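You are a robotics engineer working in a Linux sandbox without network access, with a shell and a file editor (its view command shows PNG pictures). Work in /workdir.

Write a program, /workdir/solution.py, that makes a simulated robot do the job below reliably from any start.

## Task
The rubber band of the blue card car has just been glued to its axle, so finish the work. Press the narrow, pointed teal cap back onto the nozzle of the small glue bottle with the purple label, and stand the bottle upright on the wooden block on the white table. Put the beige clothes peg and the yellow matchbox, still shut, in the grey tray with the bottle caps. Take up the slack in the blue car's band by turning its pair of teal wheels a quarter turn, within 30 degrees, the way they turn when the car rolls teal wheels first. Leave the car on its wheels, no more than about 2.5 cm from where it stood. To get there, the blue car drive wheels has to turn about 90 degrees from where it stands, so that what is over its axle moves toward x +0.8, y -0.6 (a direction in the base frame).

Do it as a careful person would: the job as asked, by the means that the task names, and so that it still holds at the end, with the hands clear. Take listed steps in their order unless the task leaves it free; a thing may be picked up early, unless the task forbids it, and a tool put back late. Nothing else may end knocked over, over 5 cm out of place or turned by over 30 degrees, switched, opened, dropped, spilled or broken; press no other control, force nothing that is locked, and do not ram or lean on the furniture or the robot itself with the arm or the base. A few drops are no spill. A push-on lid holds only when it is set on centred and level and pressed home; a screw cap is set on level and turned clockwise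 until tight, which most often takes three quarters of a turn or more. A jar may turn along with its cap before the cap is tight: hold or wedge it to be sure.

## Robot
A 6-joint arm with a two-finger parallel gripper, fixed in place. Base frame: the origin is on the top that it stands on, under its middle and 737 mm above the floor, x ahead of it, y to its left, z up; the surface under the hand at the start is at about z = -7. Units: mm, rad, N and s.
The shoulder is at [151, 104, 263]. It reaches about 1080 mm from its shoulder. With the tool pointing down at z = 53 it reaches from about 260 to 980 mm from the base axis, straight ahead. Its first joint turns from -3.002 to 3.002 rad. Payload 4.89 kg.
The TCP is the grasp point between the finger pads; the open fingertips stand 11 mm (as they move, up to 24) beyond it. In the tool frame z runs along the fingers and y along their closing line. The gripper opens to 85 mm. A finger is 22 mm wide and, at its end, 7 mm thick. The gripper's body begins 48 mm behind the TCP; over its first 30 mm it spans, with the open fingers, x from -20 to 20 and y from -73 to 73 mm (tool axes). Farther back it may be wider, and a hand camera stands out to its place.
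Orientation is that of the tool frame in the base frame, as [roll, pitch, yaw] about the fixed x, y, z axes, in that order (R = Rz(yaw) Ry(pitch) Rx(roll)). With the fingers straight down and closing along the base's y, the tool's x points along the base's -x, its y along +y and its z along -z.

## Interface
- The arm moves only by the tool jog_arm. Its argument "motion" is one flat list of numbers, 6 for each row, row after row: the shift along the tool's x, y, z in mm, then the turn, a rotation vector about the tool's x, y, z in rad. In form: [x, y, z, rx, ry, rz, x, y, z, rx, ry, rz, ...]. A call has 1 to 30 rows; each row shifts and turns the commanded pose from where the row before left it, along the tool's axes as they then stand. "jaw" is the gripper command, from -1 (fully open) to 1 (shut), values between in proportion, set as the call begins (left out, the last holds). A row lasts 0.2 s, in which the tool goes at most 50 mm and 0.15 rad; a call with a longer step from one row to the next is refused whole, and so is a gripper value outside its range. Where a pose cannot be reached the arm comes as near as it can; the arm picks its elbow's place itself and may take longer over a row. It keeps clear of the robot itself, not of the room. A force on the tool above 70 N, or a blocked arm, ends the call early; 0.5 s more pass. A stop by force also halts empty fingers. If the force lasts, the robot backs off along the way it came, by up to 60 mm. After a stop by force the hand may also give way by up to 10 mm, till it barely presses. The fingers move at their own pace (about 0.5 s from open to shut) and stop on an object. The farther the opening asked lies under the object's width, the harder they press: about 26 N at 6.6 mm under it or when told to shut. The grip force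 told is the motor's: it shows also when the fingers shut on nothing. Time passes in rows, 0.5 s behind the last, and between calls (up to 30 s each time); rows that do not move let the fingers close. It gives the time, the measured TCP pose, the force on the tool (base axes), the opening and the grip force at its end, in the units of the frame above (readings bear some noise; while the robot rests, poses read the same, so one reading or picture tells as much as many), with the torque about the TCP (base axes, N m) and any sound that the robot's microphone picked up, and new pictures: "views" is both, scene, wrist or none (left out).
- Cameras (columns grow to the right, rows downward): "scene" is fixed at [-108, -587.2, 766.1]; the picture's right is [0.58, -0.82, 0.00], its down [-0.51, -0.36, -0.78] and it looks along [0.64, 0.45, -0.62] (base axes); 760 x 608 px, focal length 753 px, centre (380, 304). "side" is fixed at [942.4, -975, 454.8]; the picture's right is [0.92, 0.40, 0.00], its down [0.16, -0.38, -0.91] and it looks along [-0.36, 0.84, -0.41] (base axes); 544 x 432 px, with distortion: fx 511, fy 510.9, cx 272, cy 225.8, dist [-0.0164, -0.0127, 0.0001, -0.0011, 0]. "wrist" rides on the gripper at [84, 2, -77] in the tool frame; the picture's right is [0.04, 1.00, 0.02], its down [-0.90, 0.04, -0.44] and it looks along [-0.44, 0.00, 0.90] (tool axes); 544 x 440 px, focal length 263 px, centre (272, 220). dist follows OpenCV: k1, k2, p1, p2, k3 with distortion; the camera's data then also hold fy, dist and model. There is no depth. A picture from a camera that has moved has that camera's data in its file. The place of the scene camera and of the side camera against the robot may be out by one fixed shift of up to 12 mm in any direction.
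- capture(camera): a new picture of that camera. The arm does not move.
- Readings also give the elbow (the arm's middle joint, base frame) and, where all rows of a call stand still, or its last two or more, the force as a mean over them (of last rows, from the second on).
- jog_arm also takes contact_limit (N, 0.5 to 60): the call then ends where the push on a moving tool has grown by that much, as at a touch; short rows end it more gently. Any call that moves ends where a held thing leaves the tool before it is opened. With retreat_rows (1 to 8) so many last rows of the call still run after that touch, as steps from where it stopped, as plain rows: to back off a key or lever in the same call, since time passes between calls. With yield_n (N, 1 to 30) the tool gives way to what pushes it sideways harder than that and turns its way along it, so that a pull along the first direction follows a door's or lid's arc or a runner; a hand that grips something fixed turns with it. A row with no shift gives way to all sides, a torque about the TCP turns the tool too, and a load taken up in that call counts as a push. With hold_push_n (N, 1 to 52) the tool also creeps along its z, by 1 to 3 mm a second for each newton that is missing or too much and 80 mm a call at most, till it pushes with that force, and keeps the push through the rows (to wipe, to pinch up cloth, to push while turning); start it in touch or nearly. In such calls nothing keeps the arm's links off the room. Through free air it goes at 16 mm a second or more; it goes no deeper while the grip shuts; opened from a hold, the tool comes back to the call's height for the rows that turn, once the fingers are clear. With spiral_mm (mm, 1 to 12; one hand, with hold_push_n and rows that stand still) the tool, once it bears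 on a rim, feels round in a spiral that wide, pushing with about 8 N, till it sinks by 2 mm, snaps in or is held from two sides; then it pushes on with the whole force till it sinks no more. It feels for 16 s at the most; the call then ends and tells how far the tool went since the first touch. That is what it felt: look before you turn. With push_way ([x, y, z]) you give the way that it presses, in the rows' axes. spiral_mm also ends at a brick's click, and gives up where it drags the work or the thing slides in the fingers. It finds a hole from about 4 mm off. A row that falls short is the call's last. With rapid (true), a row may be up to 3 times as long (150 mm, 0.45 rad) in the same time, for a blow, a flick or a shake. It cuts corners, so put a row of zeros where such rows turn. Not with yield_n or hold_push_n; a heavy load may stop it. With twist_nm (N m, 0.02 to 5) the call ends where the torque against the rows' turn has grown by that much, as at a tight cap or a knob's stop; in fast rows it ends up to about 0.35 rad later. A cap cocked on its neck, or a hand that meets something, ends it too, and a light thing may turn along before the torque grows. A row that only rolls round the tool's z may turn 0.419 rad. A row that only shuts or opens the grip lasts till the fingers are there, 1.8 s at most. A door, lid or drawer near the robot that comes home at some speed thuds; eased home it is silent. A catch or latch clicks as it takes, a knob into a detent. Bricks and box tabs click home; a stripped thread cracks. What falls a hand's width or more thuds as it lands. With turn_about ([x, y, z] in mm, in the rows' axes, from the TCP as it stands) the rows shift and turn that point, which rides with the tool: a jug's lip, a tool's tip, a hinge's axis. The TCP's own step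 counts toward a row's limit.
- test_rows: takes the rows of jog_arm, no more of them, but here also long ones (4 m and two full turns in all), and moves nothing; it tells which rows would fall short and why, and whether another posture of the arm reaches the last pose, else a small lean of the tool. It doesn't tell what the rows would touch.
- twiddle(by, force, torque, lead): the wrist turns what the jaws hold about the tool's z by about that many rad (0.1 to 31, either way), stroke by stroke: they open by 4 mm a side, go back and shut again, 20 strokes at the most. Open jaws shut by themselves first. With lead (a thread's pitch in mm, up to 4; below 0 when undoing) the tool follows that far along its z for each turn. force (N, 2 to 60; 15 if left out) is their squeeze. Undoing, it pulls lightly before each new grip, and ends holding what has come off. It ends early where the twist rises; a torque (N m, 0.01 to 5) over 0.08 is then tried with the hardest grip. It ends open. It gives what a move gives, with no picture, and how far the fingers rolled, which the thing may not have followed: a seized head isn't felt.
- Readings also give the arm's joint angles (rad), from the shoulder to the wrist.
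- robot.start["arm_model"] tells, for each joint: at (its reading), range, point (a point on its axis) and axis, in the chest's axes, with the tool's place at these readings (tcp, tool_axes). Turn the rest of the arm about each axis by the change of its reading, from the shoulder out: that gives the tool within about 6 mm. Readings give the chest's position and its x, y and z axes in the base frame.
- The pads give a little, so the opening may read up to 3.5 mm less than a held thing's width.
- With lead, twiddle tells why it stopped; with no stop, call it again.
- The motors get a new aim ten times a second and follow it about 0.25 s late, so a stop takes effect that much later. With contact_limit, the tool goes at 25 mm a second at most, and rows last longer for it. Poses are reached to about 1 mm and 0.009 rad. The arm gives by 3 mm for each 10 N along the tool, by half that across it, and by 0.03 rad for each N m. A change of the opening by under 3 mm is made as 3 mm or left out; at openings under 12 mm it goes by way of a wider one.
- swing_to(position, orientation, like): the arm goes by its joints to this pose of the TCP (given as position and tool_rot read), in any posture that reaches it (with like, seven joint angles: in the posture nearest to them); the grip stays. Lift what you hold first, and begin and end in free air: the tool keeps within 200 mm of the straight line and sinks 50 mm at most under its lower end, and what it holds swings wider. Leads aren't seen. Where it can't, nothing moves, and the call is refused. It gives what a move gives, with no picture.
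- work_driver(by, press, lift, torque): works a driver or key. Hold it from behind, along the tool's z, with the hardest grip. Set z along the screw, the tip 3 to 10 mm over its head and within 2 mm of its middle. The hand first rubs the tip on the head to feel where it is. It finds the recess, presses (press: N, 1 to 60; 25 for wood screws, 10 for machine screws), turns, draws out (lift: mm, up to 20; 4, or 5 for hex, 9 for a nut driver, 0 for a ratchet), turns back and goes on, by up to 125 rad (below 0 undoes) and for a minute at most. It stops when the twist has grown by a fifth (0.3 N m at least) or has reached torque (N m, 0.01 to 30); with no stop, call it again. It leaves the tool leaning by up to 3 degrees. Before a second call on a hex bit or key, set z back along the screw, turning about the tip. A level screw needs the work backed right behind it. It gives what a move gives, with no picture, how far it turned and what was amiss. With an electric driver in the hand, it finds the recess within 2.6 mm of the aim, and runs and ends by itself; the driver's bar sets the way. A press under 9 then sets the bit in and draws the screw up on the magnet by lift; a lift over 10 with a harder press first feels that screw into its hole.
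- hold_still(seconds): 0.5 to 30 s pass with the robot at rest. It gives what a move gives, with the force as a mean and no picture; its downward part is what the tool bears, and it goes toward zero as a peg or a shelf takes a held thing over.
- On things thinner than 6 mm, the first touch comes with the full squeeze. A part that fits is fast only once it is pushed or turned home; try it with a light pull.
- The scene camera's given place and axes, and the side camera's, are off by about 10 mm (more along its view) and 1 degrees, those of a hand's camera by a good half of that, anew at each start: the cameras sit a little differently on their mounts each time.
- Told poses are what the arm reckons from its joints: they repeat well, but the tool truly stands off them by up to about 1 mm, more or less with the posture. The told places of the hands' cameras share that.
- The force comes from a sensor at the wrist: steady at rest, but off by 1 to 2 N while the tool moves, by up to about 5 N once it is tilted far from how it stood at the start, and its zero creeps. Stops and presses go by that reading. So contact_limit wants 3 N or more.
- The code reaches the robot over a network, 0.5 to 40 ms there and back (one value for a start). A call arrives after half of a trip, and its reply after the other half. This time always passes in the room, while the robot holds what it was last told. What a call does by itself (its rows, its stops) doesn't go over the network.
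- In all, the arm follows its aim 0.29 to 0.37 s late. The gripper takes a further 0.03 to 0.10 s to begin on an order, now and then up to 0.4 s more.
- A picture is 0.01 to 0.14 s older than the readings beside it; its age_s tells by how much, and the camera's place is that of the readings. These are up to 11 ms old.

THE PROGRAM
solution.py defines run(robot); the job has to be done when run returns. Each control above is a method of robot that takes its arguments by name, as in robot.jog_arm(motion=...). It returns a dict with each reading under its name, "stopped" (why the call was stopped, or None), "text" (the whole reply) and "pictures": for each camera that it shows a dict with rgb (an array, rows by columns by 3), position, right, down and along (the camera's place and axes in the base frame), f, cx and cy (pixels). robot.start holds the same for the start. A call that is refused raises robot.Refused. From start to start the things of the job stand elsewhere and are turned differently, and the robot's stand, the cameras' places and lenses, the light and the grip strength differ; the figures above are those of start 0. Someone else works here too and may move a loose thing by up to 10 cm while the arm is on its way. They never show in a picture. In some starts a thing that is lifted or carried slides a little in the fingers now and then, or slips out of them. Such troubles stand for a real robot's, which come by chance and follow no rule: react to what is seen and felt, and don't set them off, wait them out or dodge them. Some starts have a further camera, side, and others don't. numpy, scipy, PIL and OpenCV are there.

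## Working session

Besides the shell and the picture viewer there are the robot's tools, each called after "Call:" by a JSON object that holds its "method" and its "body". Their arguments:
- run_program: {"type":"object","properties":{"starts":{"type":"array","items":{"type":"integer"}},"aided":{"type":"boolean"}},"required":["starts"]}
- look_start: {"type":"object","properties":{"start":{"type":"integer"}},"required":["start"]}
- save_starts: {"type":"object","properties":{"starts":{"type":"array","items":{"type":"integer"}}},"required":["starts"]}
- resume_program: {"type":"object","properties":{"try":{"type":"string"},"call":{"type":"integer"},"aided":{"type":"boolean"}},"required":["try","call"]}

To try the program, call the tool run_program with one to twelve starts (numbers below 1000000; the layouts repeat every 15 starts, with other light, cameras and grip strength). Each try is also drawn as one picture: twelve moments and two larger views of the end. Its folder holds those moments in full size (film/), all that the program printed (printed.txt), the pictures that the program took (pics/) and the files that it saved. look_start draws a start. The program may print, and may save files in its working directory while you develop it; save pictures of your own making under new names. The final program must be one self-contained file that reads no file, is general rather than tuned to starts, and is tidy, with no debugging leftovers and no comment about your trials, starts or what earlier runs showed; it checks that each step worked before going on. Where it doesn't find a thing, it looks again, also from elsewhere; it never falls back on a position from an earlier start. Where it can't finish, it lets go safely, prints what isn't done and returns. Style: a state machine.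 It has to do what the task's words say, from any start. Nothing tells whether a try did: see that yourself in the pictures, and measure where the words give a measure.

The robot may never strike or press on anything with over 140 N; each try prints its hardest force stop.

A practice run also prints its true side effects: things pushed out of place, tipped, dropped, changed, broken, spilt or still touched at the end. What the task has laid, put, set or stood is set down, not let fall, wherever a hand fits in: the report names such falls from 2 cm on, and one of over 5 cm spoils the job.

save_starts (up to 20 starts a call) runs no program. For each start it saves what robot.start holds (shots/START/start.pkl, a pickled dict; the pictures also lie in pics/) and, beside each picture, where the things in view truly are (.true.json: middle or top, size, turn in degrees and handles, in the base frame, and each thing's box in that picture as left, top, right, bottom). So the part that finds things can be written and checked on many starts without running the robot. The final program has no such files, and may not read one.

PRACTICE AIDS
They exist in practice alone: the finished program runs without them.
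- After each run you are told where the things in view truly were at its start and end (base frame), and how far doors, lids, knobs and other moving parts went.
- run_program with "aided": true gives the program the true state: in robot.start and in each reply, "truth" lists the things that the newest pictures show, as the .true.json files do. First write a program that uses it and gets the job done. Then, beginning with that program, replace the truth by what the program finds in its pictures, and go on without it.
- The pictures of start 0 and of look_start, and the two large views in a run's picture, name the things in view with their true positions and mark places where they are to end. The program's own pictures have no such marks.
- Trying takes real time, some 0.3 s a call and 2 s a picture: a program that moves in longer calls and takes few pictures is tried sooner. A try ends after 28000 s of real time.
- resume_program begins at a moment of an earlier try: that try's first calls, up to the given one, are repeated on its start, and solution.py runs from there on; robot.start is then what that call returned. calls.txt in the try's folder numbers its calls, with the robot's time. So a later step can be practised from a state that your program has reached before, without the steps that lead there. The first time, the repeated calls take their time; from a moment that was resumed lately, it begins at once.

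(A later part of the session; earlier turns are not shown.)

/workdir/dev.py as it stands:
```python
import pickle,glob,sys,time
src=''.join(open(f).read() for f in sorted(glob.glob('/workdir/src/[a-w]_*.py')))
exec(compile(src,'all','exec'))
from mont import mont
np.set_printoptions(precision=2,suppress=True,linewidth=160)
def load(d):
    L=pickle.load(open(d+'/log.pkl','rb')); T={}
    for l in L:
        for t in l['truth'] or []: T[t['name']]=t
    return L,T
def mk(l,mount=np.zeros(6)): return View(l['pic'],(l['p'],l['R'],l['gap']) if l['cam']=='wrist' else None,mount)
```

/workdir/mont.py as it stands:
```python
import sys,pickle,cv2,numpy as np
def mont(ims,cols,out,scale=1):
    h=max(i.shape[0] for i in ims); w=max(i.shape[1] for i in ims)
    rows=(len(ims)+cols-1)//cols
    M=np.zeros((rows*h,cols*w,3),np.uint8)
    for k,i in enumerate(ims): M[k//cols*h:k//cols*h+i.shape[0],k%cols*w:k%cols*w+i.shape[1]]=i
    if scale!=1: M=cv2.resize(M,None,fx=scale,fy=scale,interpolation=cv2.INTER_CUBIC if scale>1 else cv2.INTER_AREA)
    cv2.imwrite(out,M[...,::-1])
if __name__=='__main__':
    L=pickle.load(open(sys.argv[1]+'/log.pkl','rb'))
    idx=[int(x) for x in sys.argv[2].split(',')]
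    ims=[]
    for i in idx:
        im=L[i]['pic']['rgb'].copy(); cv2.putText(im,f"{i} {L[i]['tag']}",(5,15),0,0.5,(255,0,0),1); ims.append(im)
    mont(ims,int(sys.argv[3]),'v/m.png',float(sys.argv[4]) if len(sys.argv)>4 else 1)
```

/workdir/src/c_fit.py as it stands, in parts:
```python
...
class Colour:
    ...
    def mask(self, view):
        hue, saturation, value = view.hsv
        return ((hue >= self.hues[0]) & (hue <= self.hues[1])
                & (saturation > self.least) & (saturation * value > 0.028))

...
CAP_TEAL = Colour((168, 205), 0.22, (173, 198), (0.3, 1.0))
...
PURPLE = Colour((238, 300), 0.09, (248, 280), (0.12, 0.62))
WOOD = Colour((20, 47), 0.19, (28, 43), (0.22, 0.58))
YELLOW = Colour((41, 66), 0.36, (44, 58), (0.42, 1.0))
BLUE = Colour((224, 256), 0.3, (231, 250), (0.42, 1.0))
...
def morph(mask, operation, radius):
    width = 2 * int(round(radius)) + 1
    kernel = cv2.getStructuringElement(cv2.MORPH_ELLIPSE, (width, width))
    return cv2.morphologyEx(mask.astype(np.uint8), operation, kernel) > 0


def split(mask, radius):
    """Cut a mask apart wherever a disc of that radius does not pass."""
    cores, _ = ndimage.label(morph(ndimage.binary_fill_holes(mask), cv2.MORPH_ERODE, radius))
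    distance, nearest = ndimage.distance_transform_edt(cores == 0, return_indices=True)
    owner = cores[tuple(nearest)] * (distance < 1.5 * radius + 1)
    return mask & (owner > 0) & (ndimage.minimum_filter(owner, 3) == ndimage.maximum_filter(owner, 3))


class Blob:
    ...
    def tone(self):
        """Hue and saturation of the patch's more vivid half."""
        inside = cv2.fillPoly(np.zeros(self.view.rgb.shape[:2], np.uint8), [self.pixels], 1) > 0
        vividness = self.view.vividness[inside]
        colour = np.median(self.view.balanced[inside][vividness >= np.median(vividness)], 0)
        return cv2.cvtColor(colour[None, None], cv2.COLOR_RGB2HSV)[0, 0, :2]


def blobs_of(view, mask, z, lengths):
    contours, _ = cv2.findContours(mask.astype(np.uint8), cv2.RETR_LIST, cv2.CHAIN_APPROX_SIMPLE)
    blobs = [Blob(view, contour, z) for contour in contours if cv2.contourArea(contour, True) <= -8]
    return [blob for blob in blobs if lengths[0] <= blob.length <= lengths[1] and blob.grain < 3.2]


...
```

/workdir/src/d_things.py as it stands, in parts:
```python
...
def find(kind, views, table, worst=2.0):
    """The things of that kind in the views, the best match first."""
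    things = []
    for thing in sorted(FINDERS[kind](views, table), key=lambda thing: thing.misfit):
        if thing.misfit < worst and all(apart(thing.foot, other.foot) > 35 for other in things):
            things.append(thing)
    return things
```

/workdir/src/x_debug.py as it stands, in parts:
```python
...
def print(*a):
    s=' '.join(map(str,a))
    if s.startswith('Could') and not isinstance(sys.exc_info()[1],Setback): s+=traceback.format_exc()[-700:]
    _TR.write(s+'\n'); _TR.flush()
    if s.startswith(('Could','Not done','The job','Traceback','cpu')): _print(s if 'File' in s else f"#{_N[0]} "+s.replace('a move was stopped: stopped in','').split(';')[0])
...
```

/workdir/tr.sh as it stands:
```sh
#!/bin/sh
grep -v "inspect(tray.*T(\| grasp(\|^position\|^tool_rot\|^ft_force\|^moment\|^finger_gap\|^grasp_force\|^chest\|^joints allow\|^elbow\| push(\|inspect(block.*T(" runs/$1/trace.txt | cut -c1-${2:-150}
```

Call:
{"method": "run_program", "body": {"starts": [46,38,39,40,41,42,43,44], "aided": true}}

```text
start 46: the program ran to its end; ended at 467 s after 239 calls; force stops 0; side effects: none; picture: runs/013_start46/film.png
truly, at the start (base frame, mm): instant glue bottle middle [329.0, -340.0, 29.0], turned -114.0 degrees; wooden block top top [505.0, -427.0, 18.0], turned -37.0 degrees; beige clothes peg middle [533.0, -129.0, 2.0], turned -169.0 degrees; cap tray middle [323.0, 388.0, 7.0], turned 117.0 degrees; matchbox middle [711.0, -437.0, 4.0], turned 16.0 degrees; blue car drive wheels middle [449.0, -111.0, 11.0], turned to 0.0 degrees (shut 0.0, open 360.0); rubber band middle [437.0, -96.0, 13.0]; jaw of the beige clothes peg middle [529.0, -121.0, 2.0], turned to -0.0 degrees (shut 0.0, open 20.0); rubber band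 car middle [419.0, -87.0, 13.0], turned -43.0 degrees; pierced green bottle cap middle [451.0, 168.0, 3.0], turned -13.0 degrees; pierced orange bottle cap middle [403.0, 112.0, 3.0], turned -45.0 degrees; blue car front wheels middle [390.0, -62.0, 11.0], turned to 0.0 degrees (shut 0.0, open 360.0); rubber band middle [670.0, -111.0, -2.0]; wheel and axle middle [368.0, 172.0, 28.0], turned -13.0 degrees; wheel and axle middle [331.0, 117.0, 28.0], turned -43.0 degrees; yellow car front wheels middle [790.0, -61.0, 11.0], turned to -0.0 degrees (shut 0.0, open 360.0)
truly, at the end (base frame, mm): instant glue bottle middle [504.0, -426.0, 49.0], turned -96.0 degrees; wooden block top top [505.0, -427.0, 18.0], turned -37.0 degrees; beige clothes peg middle [313.0, 414.0, 5.0], turned -161.0 degrees; cap tray middle [323.0, 388.0, 7.0], turned 117.0 degrees; matchbox middle [334.0, 358.0, 8.0], turned 50.0 degrees; blue car drive wheels middle [464.0, -125.0, 11.0], turned to 88.0 degrees (shut 0.0, open 360.0); rubber band car middle [434.0, -100.0, 13.0], turned -42.0 degrees; rubber band middle [452.0, -110.0, 13.0]; blue car front wheels middle [405.0, -76.0, 11.0], turned to 66.1 degrees (shut 0.0, open 360.0); matchstick middle [540.0, -223.0, -2.0], turned -43.0 degrees; matchstick middle [468.0, -297.0, -2.0], turned -67.0 degrees; pierced orange bottle cap middle [403.0, 112.0, 3.0], turned -45.0 degrees; matchstick end middle [475.0, -314.0, -2.0], turned -67.0 degrees; rubber band middle [670.0, -111.0, -2.0]; wheel and axle middle [331.0, 117.0, 28.0], turned -43.0 degrees; matchstick middle [589.0, -310.0, -2.0], turned -99.0 degrees
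truly, parts that move: blue car drive wheels turns from 0 (shut) to 360 (open) degrees: 0 at the start, -0.1 to 89 on the way, 88 at the end; jaw of the beige clothes peg turns from 0 (shut) to 20 (open) degrees: -0 at the start, -0 to -0 on the way, -0 at the end; blue car front wheels turns from 0 (shut) to 360 (open) degrees: 0 at the start, -10.8 to 67.1 on the way, 66.1 at the end; yellow car front wheels turns from 0 (shut) to 360 (open) degrees: -0 at the start, -0 to -0 on the way, -0 at the end; matchbox tray slides from 0 (shut) to 41 (open) mm: 0 at the start, 0 to 0 on the way, 0 at the end; glue gun switch slides from 0 (shut) to 12 (open) mm: 0 at the start, 0 to 0 on the way, 0 at the end; glue gun trigger slides from 0 (shut) to 10 (open) mm: -0 at the start, -0 to -0 on the way, -0 at the end; jaw of the red clothes peg turns from 0 (shut) to 20 (open) degrees: -0 at the start, -0 to -0 on the way, -0 at the end
#152 Could not put the peg in the tray: the peg has moved
#239 The job is done.
#239 cpu 68 pics 60

start 38: the program ran to its end; ended at 451 s after 215 calls; force stops 0; side effects: none; picture: runs/013_start38/film.png
truly, at the start (base frame, mm): instant glue bottle middle [683.0, -105.0, 34.0], turned 8.0 degrees; wooden block top top [901.0, 56.0, 22.0], turned 4.0 degrees; beige clothes peg middle [755.0, 283.0, 5.0], turned 114.0 degrees; cap tray middle [272.0, 630.0, 10.0], turned -4.0 degrees; matchbox middle [900.0, 195.0, 7.0], turned -135.0 degrees; blue car drive wheels middle [626.0, 279.0, 14.0], turned to 0.0 degrees (shut 0.0, open 360.0); blue car front wheels middle [541.0, 277.0, 15.0], turned to 0.0 degrees (shut 0.0, open 360.0); rubber band car middle [583.0, 278.0, 17.0], turned -2.0 degrees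; rubber band middle [605.0, 283.0, 17.0]; instant glue cap middle [621.0, 72.0, 14.0], turned -58.0 degrees; card offcut middle [317.0, 214.0, 0.0], turned 54.0 degrees; wheel and axle middle [362.0, 386.0, 33.0], turned -2.0 degrees; pierced orange bottle cap middle [445.0, 439.0, 5.0], turned -5.0 degrees; jaw of the beige clothes peg middle [763.0, 290.0, 5.0], turned to -0.0 degrees (shut 0.0, open 20.0)
truly, at the end (base frame, mm): instant glue bottle middle [900.0, 56.0, 57.0], turned 34.0 degrees; wooden block top top [901.0, 56.0, 22.0], turned 4.0 degrees; beige clothes peg middle [231.0, 641.0, 9.0], turned -12.0 degrees; cap tray middle [272.0, 630.0, 10.0], turned -4.0 degrees; matchbox middle [305.0, 629.0, 11.0], turned -176.0 degrees; blue car drive wheels middle [647.0, 278.0, 14.0], turned to 83.2 degrees (shut 0.0, open 360.0); rubber band car middle [604.0, 277.0, 17.0], turned -2.0 degrees; rubber band middle [626.0, 282.0, 17.0]; blue car front wheels middle [562.0, 277.0, 15.0], turned to 78.5 degrees (shut 0.0, open 360.0); matchstick middle [810.0, 196.0, 1.0], turned -13.0 degrees; matchstick middle [825.0, 227.0, 1.0], turned -47.0 degrees; pierced orange bottle cap middle [445.0, 439.0, 5.0], turned -5.0 degrees; matchstick middle [837.0, 233.0, 1.0], turned -14.0 degrees; rubber band middle [811.0, 439.0, 0.0]; wheel and axle middle [362.0, 386.0, 33.0], turned -2.0 degrees; pierced green bottle cap middle [427.0, 511.0, 5.0], turned 63.0 degrees
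truly, parts that move: blue car drive wheels turns from 0 (shut) to 360 (open) degrees: 0 at the start, 0 to 83.3 on the way, 83.2 at the end; blue car front wheels turns from 0 (shut) to 360 (open) degrees: 0 at the start, 0 to 78.6 on the way, 78.5 at the end; jaw of the beige clothes peg turns from 0 (shut) to 20 (open) degrees: -0 at the start, -0 to 1 on the way, -0 at the end; matchbox tray slides from 0 (shut) to 45 (open) mm: 0 at the start, 0 to 0 on the way, 0 at the end
#215 The job is done.
#215 cpu 72 pics 53

start 39: the program ran to its end; ended at 637 s after 332 calls; force stops 0; side effects: none; picture: runs/013_start39/film.png
truly, at the start (base frame, mm): instant glue bottle middle [418.0, -420.0, 32.0], turned 46.0 degrees; wooden block top top [523.0, -370.0, 21.0], turned -32.0 degrees; beige clothes peg middle [628.0, -260.0, 5.0], turned -108.0 degrees; cap tray middle [282.0, 407.0, 9.0], turned 145.0 degrees; matchbox middle [491.0, -140.0, 7.0], turned -103.0 degrees; blue car drive wheels middle [441.0, -52.0, 14.0], turned to -0.0 degrees (shut 0.0, open 360.0); pierced orange bottle cap middle [396.0, 171.0, 5.0], turned -76.0 degrees; blue car front wheels middle [377.0, -7.0, 14.0], turned to -0.0 degrees (shut 0.0, open 360.0); rubber band car middle [409.0, -30.0, 16.0], turned -38.0 degrees; rubber band middle [428.0, -38.0, 16.0]; pierced green bottle cap middle [425.0, 231.0, 5.0], turned -50.0 degrees; wheel and axle middle [303.0, 172.0, 31.0], turned -38.0 degrees; wheel and axle middle [337.0, 230.0, 31.0], turned -8.0 degrees; reed sleeve middle [259.0, 234.0, 3.0], turned 37.0 degrees; reed sleeve middle [241.0, 213.0, 3.0], turned 77.0 degrees; card offcut middle [208.0, 112.0, 1.0], turned 19.0 degrees
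truly, at the end (base frame, mm): instant glue bottle middle [523.0, -369.0, 53.0], turned 47.0 degrees; wooden block top top [523.0, -370.0, 21.0], turned -32.0 degrees; beige clothes peg middle [250.0, 430.0, 7.0], turned 130.0 degrees; cap tray middle [282.0, 407.0, 9.0], turned 145.0 degrees; matchbox middle [302.0, 385.0, 11.0], turned -28.0 degrees; blue car drive wheels middle [457.0, -65.0, 14.0], turned to 77.1 degrees (shut 0.0, open 360.0); rubber band car middle [425.0, -42.0, 16.0], turned -38.0 degrees; rubber band middle [444.0, -51.0, 16.0]; blue car front wheels middle [393.0, -20.0, 14.0], turned to 11.7 degrees (shut 0.0, open 360.0); matchstick middle [502.0, -195.0, 1.0], turned -8.0 degrees; pierced orange bottle cap middle [396.0, 171.0, 5.0], turned -76.0 degrees; matchstick middle [583.0, -217.0, 1.0], turned -47.0 degrees; rubber band middle [666.0, -35.0, 1.0]; matchstick middle [540.0, -256.0, 1.0], turned -74.0 degrees; wheel and axle middle [303.0, 172.0, 31.0], turned -38.0 degrees; pierced green bottle cap middle [425.0, 231.0, 5.0], turned -50.0 degrees
truly, parts that move: blue car drive wheels turns from 0 (shut) to 360 (open) degrees: -0 at the start, -1.4 to 78.2 on the way, 77.1 at the end; blue car front wheels turns from 0 (shut) to 360 (open) degrees: -0 at the start, -1.7 to 15.7 on the way, 11.7 at the end; matchbox tray slides from 0 (shut) to 42 (open) mm: 0 at the start, 0 to 0.1 on the way, 0 at the end; jaw of the beige clothes peg turns from 0 (shut) to 20 (open) degrees: -0 at the start, -0 to 1.4 on the way, -0 at the end; yellow car front wheels turns from 0 (shut) to 360 (open) degrees: -0 at the start, -0 to -0 on the way, -0 at the end; yellow car drive wheels turns from 0 (shut) to 360 (open) degrees: -0 at the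 start, -0 to -0 on the way, -0 at the end
#217 Could not put the peg in the tray:  row 12: the held thing left the tool
#271 Could not put the matchbox in the tray: the matchbox did not come to rest where it should
#332 The job is done.
#332 cpu 81 pics 73

start 40: the program ran to its end; ended at 461 s after 222 calls; force stops 0; side effects: none; picture: runs/013_start40/film.png
truly, at the start (base frame, mm): instant glue bottle middle [682.0, -74.0, 23.0], turned 37.0 degrees; wooden block top top [860.0, 80.0, 11.0], turned 7.0 degrees; beige clothes peg middle [862.0, 203.0, -5.0], turned 81.0 degrees; cap tray middle [254.0, 563.0, 0.0], turned 5.0 degrees; matchbox middle [969.0, 157.0, -3.0], turned 161.0 degrees; blue car drive wheels middle [593.0, 276.0, 4.0], turned to 0.0 degrees (shut 0.0, open 360.0); pierced orange bottle cap middle [408.0, 409.0, -4.0], turned -23.0 degrees; wheel and axle middle [330.0, 431.0, 22.0], turned 31.0 degrees; pierced green bottle cap middle [415.0, 472.0, -4.0], turned 92.0 degrees; wheel and axle middle [341.0, 364.0, 22.0], turned 1.0 degrees; bottle cap middle [313.0, 539.0, -1.0], turned 165.0 degrees; reed sleeve middle [266.0, 384.0, -7.0], turned -94.0 degrees; short card strip middle [258.0, 453.0, -9.0], turned 10.0 degrees; reed sleeve middle [267.0, 356.0, -7.0], turned 102.0 degrees; bottle cap middle [253.0, 538.0, -1.0], turned 125.0 degrees; bottle cap middle [313.0, 601.0, -1.0], turned -75.0 degrees
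truly, at the end (base frame, mm): instant glue bottle middle [858.0, 81.0, 44.0], turned 77.0 degrees; wooden block top top [860.0, 80.0, 11.0], turned 7.0 degrees; beige clothes peg middle [289.0, 558.0, -1.0], turned -167.0 degrees; cap tray middle [254.0, 563.0, 0.0], turned 5.0 degrees; matchbox middle [217.0, 563.0, 1.0], turned 6.0 degrees; blue car drive wheels middle [614.0, 278.0, 4.0], turned to 89.2 degrees (shut 0.0, open 360.0); rubber band car middle [574.0, 275.0, 6.0], turned 1.0 degrees; rubber band middle [594.0, 280.0, 7.0]; blue car front wheels middle [535.0, 272.0, 5.0], turned to 84.2 degrees (shut 0.0, open 360.0); matchstick middle [744.0, 289.0, -9.0], turned 6.0 degrees; pierced orange bottle cap middle [408.0, 409.0, -4.0], turned -23.0 degrees; matchstick middle [787.0, 280.0, -9.0], turned 73.0 degrees; matchstick middle [744.0, 138.0, -9.0], turned -46.0 degrees; rubber band middle [758.0, 434.0, -9.0]; wheel and axle middle [341.0, 364.0, 22.0], turned 1.0 degrees; pierced green bottle cap middle [415.0, 472.0, -4.0], turned 92.0 degrees
truly, parts that move: blue car drive wheels turns from 0 (shut) to 360 (open) degrees: 0 at the start, 0 to 89.4 on the way, 89.2 at the end; blue car front wheels turns from 0 (shut) to 360 (open) degrees: -0 at the start, -0 to 84.3 on the way, 84.2 at the end; jaw of the beige clothes peg turns from 0 (shut) to 20 (open) degrees: -0 at the start, -0 to -0 on the way, -0 at the end; matchbox tray slides from 0 (shut) to 42 (open) mm: 0 at the start, 0 to 0 on the way, 0 at the end; glue gun switch slides from 0 (shut) to 12 (open) mm: 0 at the start, 0 to 0 on the way, 0 at the end; jaw of the red clothes peg turns from 0 (shut) to 20 (open) degrees: -0 at the start, -0 to -0 on the way, -0 at the end
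#222 The job is done.
#222 cpu 71 pics 55

start 41: the program ran to its end; ended at 729 s after 370 calls; force stops 0; side effects: none; picture: runs/013_start41/film.png
truly, at the start (base frame, mm): instant glue bottle middle [535.0, 107.0, 30.0], turned 133.0 degrees; wooden block top top [924.0, 6.0, 18.0], turned 2.0 degrees; beige clothes peg middle [918.0, 259.0, 0.0], turned -147.0 degrees; cap tray middle [262.0, 633.0, 5.0], turned -9.0 degrees; matchbox middle [900.0, 338.0, 2.0], turned -95.0 degrees; blue car drive wheels middle [650.0, 244.0, 10.0], turned to -0.0 degrees (shut 0.0, open 360.0); instant glue cap middle [636.0, 20.0, 10.0], turned 52.0 degrees; rubber band car middle [606.0, 244.0, 12.0], turned -4.0 degrees; rubber band middle [628.0, 248.0, 12.0]; blue car front wheels middle [562.0, 244.0, 10.0], turned to -0.0 degrees (shut 0.0, open 360.0); matchstick middle [827.0, 99.0, -4.0], turned -70.0 degrees; matchstick middle [810.0, 191.0, -4.0], turned 55.0 degrees; matchstick middle [886.0, 152.0, -4.0], turned 38.0 degrees; wooden block middle [924.0, 6.0, 6.0], turned -4.0 degrees; jaw of the beige clothes peg middle [910.0, 266.0, 0.0], turned to -0.0 degrees (shut 0.0, open 20.0)
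truly, at the end (base frame, mm): instant glue bottle middle [923.0, 6.0, 53.0], turned 124.0 degrees; wooden block top top [924.0, 6.0, 18.0], turned 2.0 degrees; beige clothes peg middle [228.0, 643.0, 4.0], turned -106.0 degrees; cap tray middle [262.0, 633.0, 5.0], turned -9.0 degrees; matchbox middle [900.0, 338.0, 2.0], turned -95.0 degrees; blue car drive wheels middle [671.0, 243.0, 10.0], turned to 79.6 degrees (shut 0.0, open 360.0); rubber band car middle [627.0, 243.0, 12.0], turned -3.0 degrees; rubber band middle [649.0, 247.0, 12.0]; blue car front wheels middle [583.0, 244.0, 10.0], turned to 75.3 degrees (shut 0.0, open 360.0); matchstick middle [810.0, 191.0, -4.0], turned 55.0 degrees; matchstick end middle [823.0, 208.0, -4.0], turned 55.0 degrees; pierced orange bottle cap middle [465.0, 417.0, 0.0], turned -3.0 degrees; matchstick middle [827.0, 99.0, -4.0], turned -70.0 degrees; wheel and axle middle [383.0, 361.0, 29.0], turned -4.0 degrees; rubber band middle [844.0, 401.0, -5.0]; pierced green bottle cap middle [465.0, 480.0, 0.0], turned 22.0 degrees
truly, parts that move: blue car drive wheels turns from 0 (shut) to 360 (open) degrees: -0 at the start, -0 to 80 on the way, 79.6 at the end; blue car front wheels turns from 0 (shut) to 360 (open) degrees: -0 at the start, -0 to 75.7 on the way, 75.3 at the end; jaw of the beige clothes peg turns from 0 (shut) to 20 (open) degrees: -0 at the start, -0 to 2.1 on the way, -0 at the end; matchbox tray slides from 0 (shut) to 46 (open) mm: 0 at the start, 0 to 0 on the way, 0 at the end; glue gun switch slides from 0 (shut) to 14 (open) mm: 0 at the start, 0 to 0 on the way, 0 at the end; yellow car front wheels turns from 0 (shut) to 360 (open) degrees: -0 at the start, -0 to -0 on the way, -0 at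 the end; glue gun trigger slides from 0 (shut) to 12 (open) mm: -0 at the start, -0 to -0 on the way, -0 at the end
#206 Could not put the matchbox in the tray: the matchbox is nowhere to be seen
#253 Could not put the matchbox in the tray: the matchbox is nowhere to be seen
#299 Could not put the matchbox in the tray: the matchbox is nowhere to be seen
#346 Could not put the matchbox in the tray: the matchbox is nowhere to be seen
#370 Not done: put the matchbox in the tray
#370 cpu 112 pics 149

start 42: the program ran to its end; ended at 455 s after 222 calls; force stops 0; side effects: none; picture: runs/013_start42/film.png
truly, at the start (base frame, mm): instant glue bottle middle [465.0, 38.0, 25.0], turned 66.0 degrees; wooden block top top [845.0, -55.0, 14.0], turned -1.0 degrees; beige clothes peg middle [699.0, 201.0, -3.0], turned 100.0 degrees; cap tray middle [212.0, 514.0, 2.0], turned 166.0 degrees; matchbox middle [998.0, 128.0, 0.0], turned -165.0 degrees; blue car drive wheels middle [604.0, 176.0, 6.0], turned to -0.0 degrees (shut 0.0, open 360.0); wheel and axle middle [363.0, 365.0, 24.0], turned 23.0 degrees; pierced green bottle cap middle [447.0, 392.0, -2.0], turned 6.0 degrees; pierced orange bottle cap middle [435.0, 339.0, -2.0], turned -51.0 degrees; wheel and axle middle [365.0, 296.0, 24.0], turned -7.0 degrees; short card strip middle [295.0, 363.0, -7.0], turned 5.0 degrees; short card strip middle [278.0, 396.0, -7.0], turned -23.0 degrees; bottle cap middle [259.0, 468.0, 2.0], turned 6.0 degrees; bottle cap middle [280.0, 526.0, 2.0], turned -114.0 degrees; reed sleeve middle [294.0, 326.0, -5.0], turned -103.0 degrees; reed sleeve middle [290.0, 298.0, -5.0], turned -83.0 degrees
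truly, at the end (base frame, mm): instant glue bottle middle [844.0, -54.0, 46.0], turned 63.0 degrees; wooden block top top [845.0, -55.0, 14.0], turned -1.0 degrees; beige clothes peg middle [249.0, 499.0, 1.0], turned 159.0 degrees; cap tray middle [212.0, 514.0, 2.0], turned 166.0 degrees; matchbox middle [181.0, 520.0, 3.0], turned -59.0 degrees; blue car drive wheels middle [625.0, 174.0, 6.0], turned to 87.1 degrees (shut 0.0, open 360.0); rubber band car middle [585.0, 176.0, 8.0], turned -6.0 degrees; rubber band middle [606.0, 179.0, 9.0]; blue car front wheels middle [545.0, 179.0, 7.0], turned to 82.2 degrees (shut 0.0, open 360.0); matchstick middle [752.0, 91.0, -7.0], turned 26.0 degrees; matchstick middle [727.0, 31.0, -7.0], turned -52.0 degrees; pierced orange bottle cap middle [435.0, 339.0, -2.0], turned -51.0 degrees; matchstick end middle [739.0, 15.0, -7.0], turned -52.0 degrees; matchstick middle [815.0, 124.0, -7.0], turned -2.0 degrees; rubber band middle [790.0, 311.0, -7.0]; card offcut middle [354.0, 147.0, -7.0], turned 91.0 degrees
truly, parts that move: blue car drive wheels turns from 0 (shut) to 360 (open) degrees: -0 at the start, -0.1 to 87.6 on the way, 87.1 at the end; blue car front wheels turns from 0 (shut) to 360 (open) degrees: -0 at the start, -0.1 to 82.7 on the way, 82.2 at the end; jaw of the beige clothes peg turns from 0 (shut) to 20 (open) degrees: -0 at the start, -0 to -0 on the way, -0 at the end; matchbox tray slides from 0 (shut) to 42 (open) mm: 0 at the start, 0 to 0 on the way, 0 at the end; yellow car front wheels turns from 0 (shut) to 360 (open) degrees: -0 at the start, -0 to -0 on the way, -0 at the end; glue gun switch slides from 0 (shut) to 13 (open) mm: 0 at the start, 0 to 0 on the way, 0 at the end;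 glue gun trigger slides from 0 (shut) to 11 (open) mm: -0 at the start, -0 to -0 on the way, -0 at the end
#222 The job is done.
#222 cpu 62 pics 53

start 43: the program ran to its end; ended at 493 s after 239 calls; force stops 0; side effects: none; picture: runs/013_start43/film.png
truly, at the start (base frame, mm): instant glue bottle middle [740.0, 120.0, 34.0], turned -98.0 degrees; wooden block top top [876.0, 94.0, 21.0], turned 11.0 degrees; beige clothes peg middle [832.0, 262.0, 3.0], turned 167.0 degrees; cap tray middle [168.0, 587.0, 8.0], turned 18.0 degrees; matchbox middle [754.0, 418.0, 6.0], turned 147.0 degrees; blue car drive wheels middle [566.0, 291.0, 13.0], turned to 0.0 degrees (shut 0.0, open 360.0); instant glue cap middle [571.0, 57.0, 13.0], turned 30.0 degrees; rubber band car middle [522.0, 285.0, 15.0], turned 5.0 degrees; blue car front wheels middle [479.0, 279.0, 14.0], turned to 0.0 degrees (shut 0.0, open 360.0); rubber band middle [544.0, 293.0, 16.0]
truly, at the end (base frame, mm): instant glue bottle middle [875.0, 94.0, 57.0], turned -103.0 degrees; wooden block top top [876.0, 94.0, 21.0], turned 11.0 degrees; beige clothes peg middle [193.0, 601.0, 7.0], turned 10.0 degrees; cap tray middle [168.0, 587.0, 8.0], turned 18.0 degrees; matchbox middle [126.0, 577.0, 10.0], turned 18.0 degrees; blue car drive wheels middle [587.0, 294.0, 13.0], turned to 78.5 degrees (shut 0.0, open 360.0); rubber band car middle [543.0, 288.0, 15.0], turned 5.0 degrees; rubber band middle [565.0, 296.0, 16.0]; blue car front wheels middle [500.0, 282.0, 14.0], turned to 74.0 degrees (shut 0.0, open 360.0); matchstick middle [748.0, 287.0, -1.0], turned 65.0 degrees; matchstick middle [752.0, 237.0, -1.0], turned -57.0 degrees; matchstick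 end middle [764.0, 219.0, -1.0], turned -57.0 degrees; pierced orange bottle cap middle [342.0, 428.0, 4.0], turned 23.0 degrees; rubber band middle [738.0, 477.0, -2.0]; wheel and axle middle [282.0, 370.0, 33.0], turned 5.0 degrees; pierced green bottle cap middle [346.0, 505.0, 4.0], turned 33.0 degrees
truly, parts that move: blue car drive wheels turns from 0 (shut) to 360 (open) degrees: 0 at the start, 0 to 78.8 on the way, 78.5 at the end; blue car front wheels turns from 0 (shut) to 360 (open) degrees: 0 at the start, -0.1 to 74.3 on the way, 74 at the end; jaw of the beige clothes peg turns from 0 (shut) to 20 (open) degrees: -0 at the start, -0 to 1.7 on the way, -0 at the end; matchbox tray slides from 0 (shut) to 47 (open) mm: 0 at the start, 0 to 0 on the way, 0 at the end; yellow car front wheels turns from 0 (shut) to 360 (open) degrees: -0 at the start, -0 to -0 on the way, -0 at the end; yellow car drive wheels turns from 0 (shut) to 360 (open) degrees: -0 at the start, -0 to -0 on the way, -0 at the end; glue gun trigger slides from 0 (shut) to 12 (open) mm: -0 at the start, -0 to -0 on the way, -0 at the end
#89 Could not stand the bottle on the block:  row 6: the held thing left the tool
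#239 The job is done.
#239 cpu 82 pics 62

start 44: the program ran to its end; ended at 508 s after 239 calls; force stops 0; side effects: none; picture: runs/013_start44/film.png
truly, at the start (base frame, mm): instant glue bottle middle [510.0, 117.0, 29.0], turned -137.0 degrees; wooden block top top [919.0, 103.0, 16.0], turned 12.0 degrees; beige clothes peg middle [728.0, 374.0, -3.0], turned -118.0 degrees; cap tray middle [28.0, 575.0, 3.0], turned -86.0 degrees; matchbox middle [1021.0, 224.0, 0.0], turned 53.0 degrees; blue car drive wheels middle [606.0, 297.0, 8.0], turned to -0.0 degrees (shut 0.0, open 360.0); blue car front wheels middle [519.0, 283.0, 9.0], turned to -0.0 degrees (shut 0.0, open 360.0); rubber band car middle [562.0, 290.0, 10.0], turned 6.0 degrees; rubber band middle [584.0, 298.0, 11.0]; instant glue cap middle [636.0, 78.0, 8.0], turned -36.0 degrees; card offcut middle [318.0, 223.0, -7.0], turned 169.0 degrees; wheel and axle middle [320.0, 372.0, 28.0], turned 6.0 degrees; card offcut middle [275.0, 269.0, -7.0], turned 73.0 degrees; pierced orange bottle cap middle [385.0, 448.0, -1.0], turned -28.0 degrees; jaw of the beige clothes peg middle [719.0, 376.0, -3.0], turned to -0.0 degrees (shut 0.0, open 20.0); matchstick middle [783.0, 201.0, -6.0], turned 17.0 degrees
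truly, at the end (base frame, mm): instant glue bottle middle [917.0, 103.0, 52.0], turned -139.0 degrees; wooden block top top [919.0, 103.0, 16.0], turned 12.0 degrees; beige clothes peg middle [34.0, 616.0, 2.0], turned -94.0 degrees; cap tray middle [28.0, 575.0, 3.0], turned -85.0 degrees; matchbox middle [33.0, 536.0, 5.0], turned 169.0 degrees; blue car drive wheels middle [627.0, 298.0, 8.0], turned to 78.6 degrees (shut 0.0, open 360.0); rubber band car middle [583.0, 292.0, 10.0], turned 5.0 degrees; rubber band middle [605.0, 300.0, 11.0]; blue car front wheels middle [540.0, 285.0, 9.0], turned to 74.2 degrees (shut 0.0, open 360.0); matchstick middle [792.0, 325.0, -6.0], turned 34.0 degrees; matchstick middle [783.0, 201.0, -6.0], turned 17.0 degrees; pierced orange bottle cap middle [385.0, 448.0, -1.0], turned -28.0 degrees; wheel and axle middle [320.0, 372.0, 28.0], turned 6.0 degrees; rubber band middle [776.0, 485.0, -7.0]; pierced green bottle cap middle [376.0, 511.0, -1.0], turned 94.0 degrees; card offcut middle [275.0, 269.0, -7.0], turned 73.0 degrees
truly, parts that move: blue car drive wheels turns from 0 (shut) to 360 (open) degrees: -0 at the start, -0.1 to 78.9 on the way, 78.6 at the end; blue car front wheels turns from 0 (shut) to 360 (open) degrees: -0 at the start, -0.1 to 74.4 on the way, 74.2 at the end; jaw of the beige clothes peg turns from 0 (shut) to 20 (open) degrees: -0 at the start, -0 to 1.5 on the way, -0 at the end; matchbox tray slides from 0 (shut) to 47 (open) mm: 0 at the start, 0 to 0 on the way, 0 at the end; yellow car front wheels turns from 0 (shut) to 360 (open) degrees: -0 at the start, -0 to -0 on the way, -0 at the end; glue gun switch slides from 0 (shut) to 14 (open) mm: 0 at the start, 0 to 0 on the way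, 0 at the end; glue gun trigger slides from 0 (shut) to 12 (open) mm: -0 at the start, -0 to -0 on the way, -0 at the end
#239 The job is done.
#239 cpu 81 pics 56
```

```bash
cd /workdir && ./tr.sh 013_start41 150| sed -n '/stow(matchbox/,$p' | head -12; echo; ./tr.sh 013_start39 150| sed -n '/stow(peg/,$p'; echo;  ./tr.sh 013_start46 150| sed -n '/wind/,$p'; ./tr.sh 013_start43 150| sed -n '/stand_b/,/stow/p'
```

```text
[336 #160] stow(matchbox)
  [342|42] spot_in_tray(L(matchbox g41.6)) -> ([294.8 625.3  -2.1], 1.28, 5.89)
  [360|44] inspect(matchbox, [899.  337.4  -6.1]) -> None
  [371|46] inspect(matchbox, [185.7 716.4  -6.1]) -> None
Could not put the matchbox in the tray: the matchbox is nowhere to be seen
[419 #206] let_go()
[421 #207] stow(matchbox)
  [432|68] spot_in_tray(L(matchbox g42.2)) -> ([295.8 625.5  -2.1], 1.28, 4.50)
  [450|70] inspect(matchbox, [899.  337.4  -6.1]) -> None
  [461|72] inspect(matchbox, [185.7 716.4  -6.1]) -> None
Could not put the matchbox in the tray: the matchbox is nowhere to be seen
[508 #253] let_go()

[305 #171] stow(peg)
  [315|41] spot_in_tray(L(matchbox g35.2)) -> ([302.8 385.8   3.7], 0.83, -2.30)
  [372|43] spot_in_tray(L(matchbox g35.2)) -> ([301.3 385.8   3.7], 0.70, 5.50)
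  [388|45] inspect(peg, [ 607.4 -271.1   -0.3]) -> T([ 624.4 -258.8   -0.3] y-108 s0.961 m0.76 w14.6)
  [388|45] plan_grasp -> (P([ 622.9 -263.5   26.5] y-108 p-0.00), 32.60, 14.60)
  [401|46] spot_in_tray(L(peg g14.9)) -> ([257.8 420.3   3.7], 2.27, 2.30)
MOVE P([254.6 424.   56.6] y130 p0.00) P([620.5   7.   55. ] y-38 p-0.00) t: 407.3
joint angles: [-0.229, 0.56, 0.0, 1.991, 2.553, 1.571, 0.44]
stopped in row 12: the held thing left the tool; the commanded pose is now the measured one
Could not put the peg in the tray: a move was stopped: stopped in row 12: the held thing left the tool; the commanded pose is now the measured one
[407 #217] let_go()
[411 #219] stow(peg)
  [419|48] spot_in_tray(L(matchbox g34.9)) -> ([302.2 385.9   3.7], 0.70, 6.09)
  [432|50] inspect(peg, [620.5   6.8  -0.3]) -> T([615.7  -8.1  -0.4] y122 s0.958 m1.07 w9.6)
  [432|50] plan_grasp -> (P([613.1  -3.8  26.6] y-58 p-0.00), 27.58, 9.58)
  [443|51] spot_in_tray(L(peg g9.7)) -> ([249.7 429.4   3.7], 2.27, 3.70)
  [462|52] touch_down(P([253.3 425.2  31.4] y130 p-0.00)) -> -0.30 at [253.5 425.1  31.1] F[-0.1  0.9  1.2] g9.7 
[465 #244] stow(peg)
[471 #248] stow(matchbox)
  [477|56] spot_in_tray(L(matchbox g34.9)) -> ([301.9 384.8   3.7], -0.48, 6.69)
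  [493|58] inspect(matchbox, [ 473.2 -148.9   -0.3]) -> T([ 491.  -139.7   -0.4] y77 s0.947 m0.75 w35.0)
  [493|58] plan_grasp -> (P([ 491.  -139.7   25.5] y-103 p-0.00), 53.04, 35.04)
  [504|59] spot_in_tray(L(matchbox g35.1)) -> ([300.4 384.8   3.7], -0.48, 5.90)
  [522|60] touch_down(P([300.6 384.7  29.3] y-27 p0.01)) -> 8.28 at [301.1 384.8  37.6] F[-0.1  1.   0.9] g35.1 
Could not put the matchbox in the tray: the matchbox did not come to rest where it should
[522 #271] let_go()
  [525 #273] set_aside()
    [536|60] touch_down(P([552.9 162.8  25.3] y-57 p0.01)) -> 8.58 at [552.8 162.9  33.9] F[0.8 0.9 0.5] g35.1 
[539 #280] stow(matchbox)
  [547|62] spot_in_tray(L(matchbox g34.9)) -> ([302.1 384.7   3.7], -0.48, 6.69)
  [560|64] inspect(matchbox, [552.7 163.1   8.3]) -> T([552.4 163.8  -0.4] y122 s0.947 m0.76 w35.0)
  [560|64] plan_grasp -> (P([552.4 163.8  25.5] y-58 p-0.00), 53.02, 35.02)
  [570|65] spot_in_tray(L(matchbox g35.1)) -> ([302.1 384.7   3.7], -0.48, 5.89)
  [586|66] touch_down(P([301.7 384.9  29.2] y-27 p0.00)) -> 5.38 at [301.8 384.8  34.6] F[0.  1.  0.8] g35.1 
[589 #304] stow(matchbox)
[594 #308] wind()
  [604|70] inspect(car, [408.8 -29.1  -0.3]) -> T([409.3 -29.4  -0.2] y-38 s0.930 m1.01 w39.1)
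  [604|70] plan_grasp -> (P([414.  -33.1  29.9] y-38 p-0.00), 57.07, 39.07)
[628 #327] wind()
  [636|73] inspect(car, [425.6 -42.3  -0.2]) -> T([425.4 -42.1  -0.2] y-38 s0.928 m0.90 w39.0)
[636 #331] let_go()
The job is done.
cpu 81 pics 73

[425 #216] wind()
  [436|57] inspect(car, [420.2 -87.   -3.4]) -> T([420.  -86.8  -3.4] y-42 s0.910 m0.87 w38.2)
  [436|57] plan_grasp -> (P([424.5 -90.8  26.8] y-42 p-0.00), 56.22, 38.22)
[459 #234] wind()
  [465|60] inspect(car, [ 435.3 -100.6   -3.7]) -> T([ 435.3 -100.    -3.4] y-42 s0.906 m0.88 w38.1)
[465 #238] let_go()
The job is done.
cpu 68 pics 60
[155 #72] stand_bottle()
  [169|26] inspect(bottle, [740.8 119.8  -2.5]) -> T([740.4 119.8  -2.5] y0 s1.083 m1.38 w23.8)
  [169|26] plan_grasp -> (P([740.4 119.8  35.2] y0 p-0.00), 43.83, 23.83)
MOVE P([874.7  94.3  84.1] y-3 p0.00) P([818.9 104.9  71.9] y-2 p-0.01) t: 184.2
joint angles: [-0.038, 0.887, 0.0, 1.271, 2.15, 1.573, -0.01]
stopped in row 6: the held thing left the tool; the commanded pose is now the measured one
Could not stand the bottle on the block: a move was stopped: stopped in row 6: the held thing left the tool; the commanded pose is now the measured on
[184 #89] let_go()
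[188 #91] stand_bottle()
  [202|31] inspect(bottle, [818.7 105.   -3. ]) -> T([739.8 120.1  -2.4] y0 s1.070 m1.58 w23.5)
  [209|33] inspect(bottle, [739.8 120.1  -2.4]) -> T([741.  119.9  -2.4] y0 s1.097 m1.57 w24.1)
  [209|33] plan_grasp -> (P([741.  119.9  35.2] y0 p-0.00), 44.14, 24.14)
  [229|35] touch_down(P([874.9  94.2  57.5] y-3 p-0.00)) -> 0.70 at [875.5  93.9  58.2] F[-0.4  0.2  0.6] g22.8 
[233 #118] stand_bottle()
  [248|39] inspect(bottle, [875.4  93.9  20.8]) -> T([874.6  93.8  23. ] y0 s1.011 m0.64 w22.3)
[248 #126] stow(peg)
```

```bash
cd /workdir && ./tr.sh 013_start39 150| sed -n '/seat_cap/,/stow(peg/p' | head -40; sed -n '314,330p' runs/013_start39/calls.txt | cut -c1-220; python3 mont.py runs/013_start41 40,41,42,43 2 1; ls runs/013_start39
```

```text
[66 #28] seat_cap()
  [87|16] inspect(bottle, [ 422.7 -423.3   -0.3]) -> T([ 419.  -421.4    0.3] y0 s0.999 m1.29 w22.0)
  [95|18] inspect(cap, [ 308.8 -214.8   -0.3]) -> T([ 308.9 -214.4   -0.3] y0 s0.935 m0.54 w15.0)
  [95|18] plan_grasp -> (P([ 308.9 -214.4   27.8] y-60 p-0.00), 34.96, 14.96)
  [120|20] touch_down(P([ 418.9 -421.2   71.4] y-64 p0.00)) -> 2.14 at [ 419.3 -421.2   73.5] F[0.1 1.1 0.5] g14.3 
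[128|20] touch_down(P([ 419.  -421.4   96.8] y-64 p0.00)) -> -1.63 at [ 419.  -422.1   95.2] F[-0.3  1.1  0.4] g0.0 
[166|20] press_cap() -> State.SEAT_CAP at [ 418.5 -421.2  135.5] F[-0.3  0.7 -0.3] g0.0 []
[166 #85] seat_cap()
  [181|24] inspect(bottle, [ 419.  -421.4    0.3]) -> T([ 435.4 -434.3    0.4] y0 s1.003 m1.44 w22.1)
  [188|26] inspect(cap, [ 419.4 -421.5   45.4]) -> T([ 434.8 -432.9   42.1] y0 s0.907 m0.99 w14.5)
  [188|26] plan_grasp -> (P([ 434.8 -432.9   70.1] y-60 p-0.00), 34.51, 14.51)
  [201|29] cap_is_fast() -> False
  [212|29] touch_down(P([ 435.2 -433.9   71.6] y-63 p-0.00)) -> 1.98 at [ 436.  -434.3   73.6] F[0.  0.6 0.4] g15.7 
[220|29] touch_down(P([ 435.4 -434.3   96.1] y-62 p0.00)) -> 1.03 at [ 435.1 -434.5   97.1] F[0.4 0.9 1.1] g0.0 
[253|29] press_cap() -> State.STAND_BOTTLE at [ 436.3 -434.1  137.5] F[0.3 0.8 0.2] g0.0 ['heard: snap']
[253 #140] stand_bottle()
  [268|33] inspect(bottle, [ 435.4 -434.3    0.4]) -> T([ 436.  -433.1    0.4] y0 s0.998 m1.41 w22.0)
  [268|33] plan_grasp -> (P([ 436.  -433.1   38.2] y-60 p-0.00), 41.96, 21.96)
  [288|35] touch_down(P([ 523.5 -369.5   58.4] y-52 p-0.00)) -> 0.93 at [ 524.1 -369.9   59.3] F[0.3 0.7 0.8] g20.8 
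[291 #163] stand_bottle()
  [305|39] inspect(bottle, [ 524.1 -370.    21.4]) -> T([ 523.2 -369.6   23.2] y0 s0.939 m0.68 w20.7)
[305 #171] stow(peg)
314 607.9 s capture
315 609.0 s jog_arm
316 610.0 s jog_arm
317 611.7 s jog_arm
318 612.8 s jog_arm
319 614.0 s jog_arm
320 615.3 s jog_arm
321 616.5 s jog_arm
322 618.0 s jog_arm
323 619.4 s jog_arm
324 620.9 s jog_arm
325 625.1 s jog_arm
326 626.4 s jog_arm
327 628.0 s jog_arm
328 631.3 s jog_arm
329 631.3 s capture
330 635.5 s jog_arm
calls.txt
film
film.png
log.pkl
mount.npy
pics
printed.txt
room.pkl
solution.py
trace.txt
```

View /workdir/v/m.png

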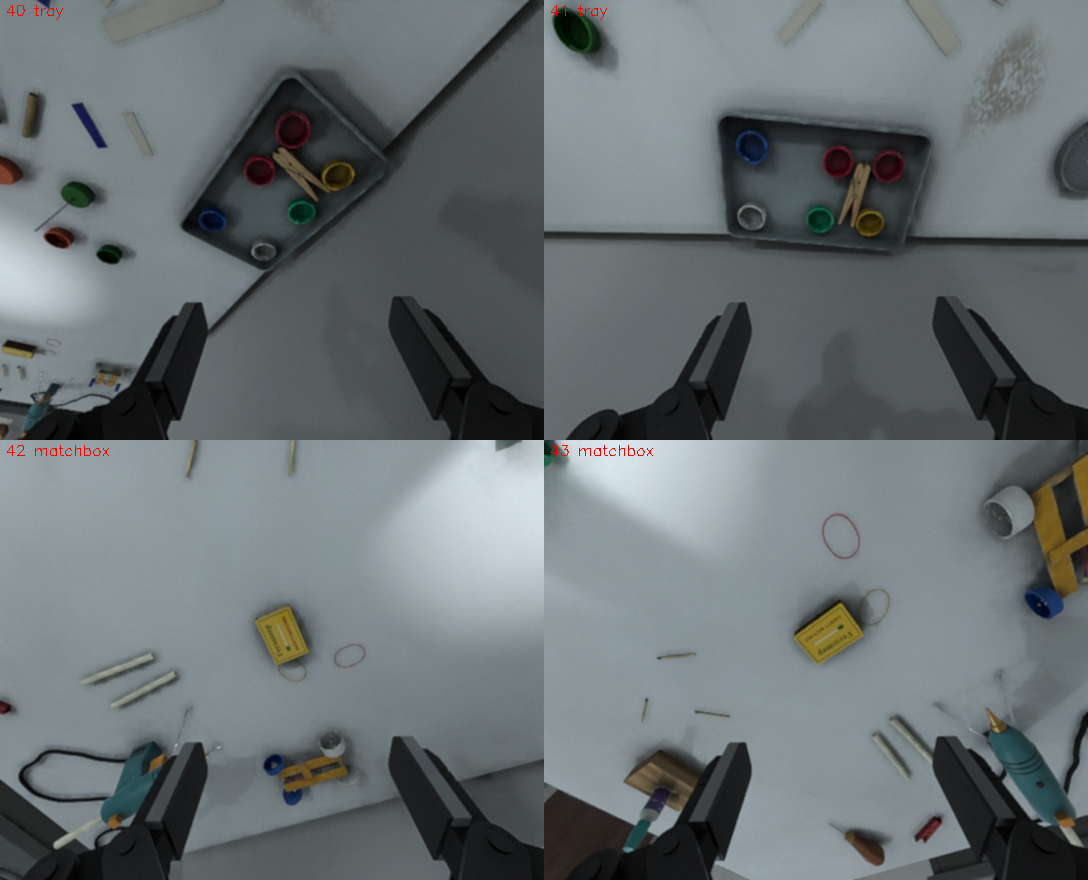

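```bash
cd /workdir && cat > t_one.py <<'E'
from dev import *
d='runs/'+sys.argv[1]; kind=sys.argv[2]; idx=[int(i) for i in sys.argv[3].split(',')]
L,T=load(d); m=np.load(d+'/mount.npy'); z=pickle.load(open(d+'/room.pkl','rb'))['table']
V=[mk(L[i],m) for i in idx]; print('mount',m[:3],np.degrees(m[3:]))
for vv in [V]+[[v] for v in V]:
    print([(f.foot.round(1).tolist(),round(np.degrees(f.yaw)),round(float(f.scale),3),round(f.misfit,2),f.fallen) for f in find(kind,vv,z,9)])
col=dict(matchbox=YELLOW,peg=WOOD,block=WOOD,cap=CAP_TEAL,bottle=PURPLE,car=BLUE,tray=YELLOW)[kind]
ims=[]
for v in V:
    print([(b.centre[:2].round().tolist(),round(b.length),b.tone.round(2).tolist()) for b in blobs_of(v,morph(col.mask(v),cv2.MORPH_CLOSE,1),z+12,(12,150))][:5])
    im=np.clip(v.balanced*200,0,255).astype(np.uint8); s=np.s_[130:280,190:350]
    big=cv2.resize(im,None,fx=3,fy=3,interpolation=cv2.INTER_CUBIC); M=cv2.resize(col.mask(v).astype(np.uint8),None,fx=3,fy=3,interpolation=0)>0
    big[M&~ndimage.binary_erosion(M)]=(255,0,0); ims.append(big[390:840,570:1050])
mont(ims,len(ims),'v/t.png',1)
E
python3 t_one.py 013_start41 matchbox 42,43
```

```text
mount [3.5  1.41 0.37] [0.45 0.03 0.93]
[]
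[]
[([898.7, 339.0, -6.1], 86, 1.037, 0.68, False)]
[([900.0, 339.0], 60, [43.470001220703125, 0.6899999976158142])]
[([900.0, 338.0], 60, [44.029998779296875, 0.7300000190734863])]
```

View /workdir/v/t.png

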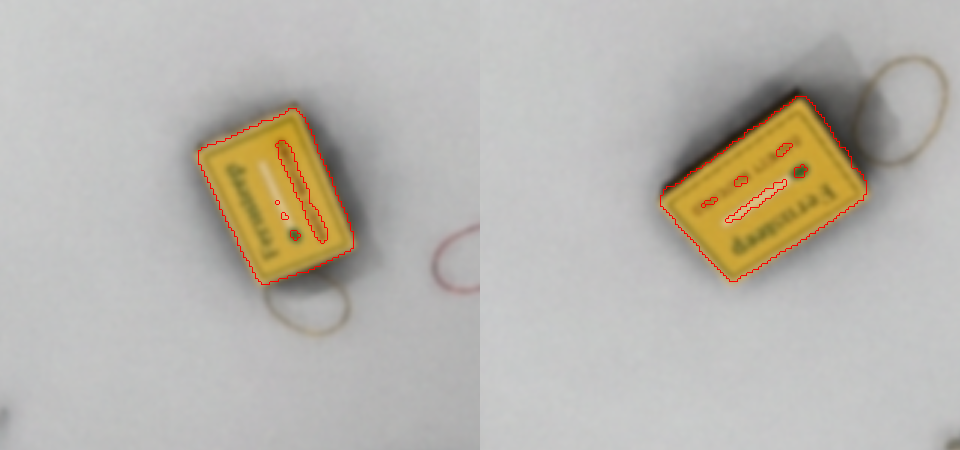

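Call:
{"method": "save_starts", "body": {"starts": [100,101,102,103,104,105,106,107,108,109,110,111,112,113,114,115,116,117,118,119]}}

```text
shots/100: start.pkl, pics/000_scene.true.json, pics/000_wrist.true.json, pics/000_side.true.json
shots/101: start.pkl, pics/000_scene.true.json, pics/000_wrist.true.json, pics/000_side.true.json
shots/102: start.pkl, pics/000_scene.true.json, pics/000_wrist.true.json, pics/000_side.true.json
shots/103: start.pkl, pics/000_scene.true.json, pics/000_wrist.true.json, pics/000_side.true.json
shots/104: start.pkl, pics/000_scene.true.json, pics/000_wrist.true.json, pics/000_side.true.json
shots/105: start.pkl, pics/000_scene.true.json, pics/000_wrist.true.json, pics/000_side.true.json
shots/106: start.pkl, pics/000_scene.true.json, pics/000_wrist.true.json, pics/000_side.true.json
shots/107: start.pkl, pics/000_scene.true.json, pics/000_wrist.true.json, pics/000_side.true.json
shots/108: start.pkl, pics/000_scene.true.json, pics/000_wrist.true.json, pics/000_side.true.json
shots/109: start.pkl, pics/000_scene.true.json, pics/000_wrist.true.json, pics/000_side.true.json
shots/110: start.pkl, pics/000_scene.true.json, pics/000_wrist.true.json, pics/000_side.true.json
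shots/111: start.pkl, pics/000_scene.true.json, pics/000_wrist.true.json, pics/000_side.true.json
shots/112: start.pkl, pics/000_scene.true.json, pics/000_wrist.true.json, pics/000_side.true.json
shots/113: start.pkl, pics/000_scene.true.json, pics/000_wrist.true.json, pics/000_side.true.json
shots/114: start.pkl, pics/000_scene.true.json, pics/000_wrist.true.json, pics/000_side.true.json
shots/115: start.pkl, pics/000_scene.true.json, pics/000_wrist.true.json, pics/000_side.true.json
shots/116: start.pkl, pics/000_scene.true.json, pics/000_wrist.true.json, pics/000_side.true.json
shots/117: start.pkl, pics/000_scene.true.json, pics/000_wrist.true.json, pics/000_side.true.json
shots/118: start.pkl, pics/000_scene.true.json, pics/000_wrist.true.json, pics/000_side.true.json
shots/119: start.pkl, pics/000_scene.true.json, pics/000_wrist.true.json, pics/000_side.true.json
```

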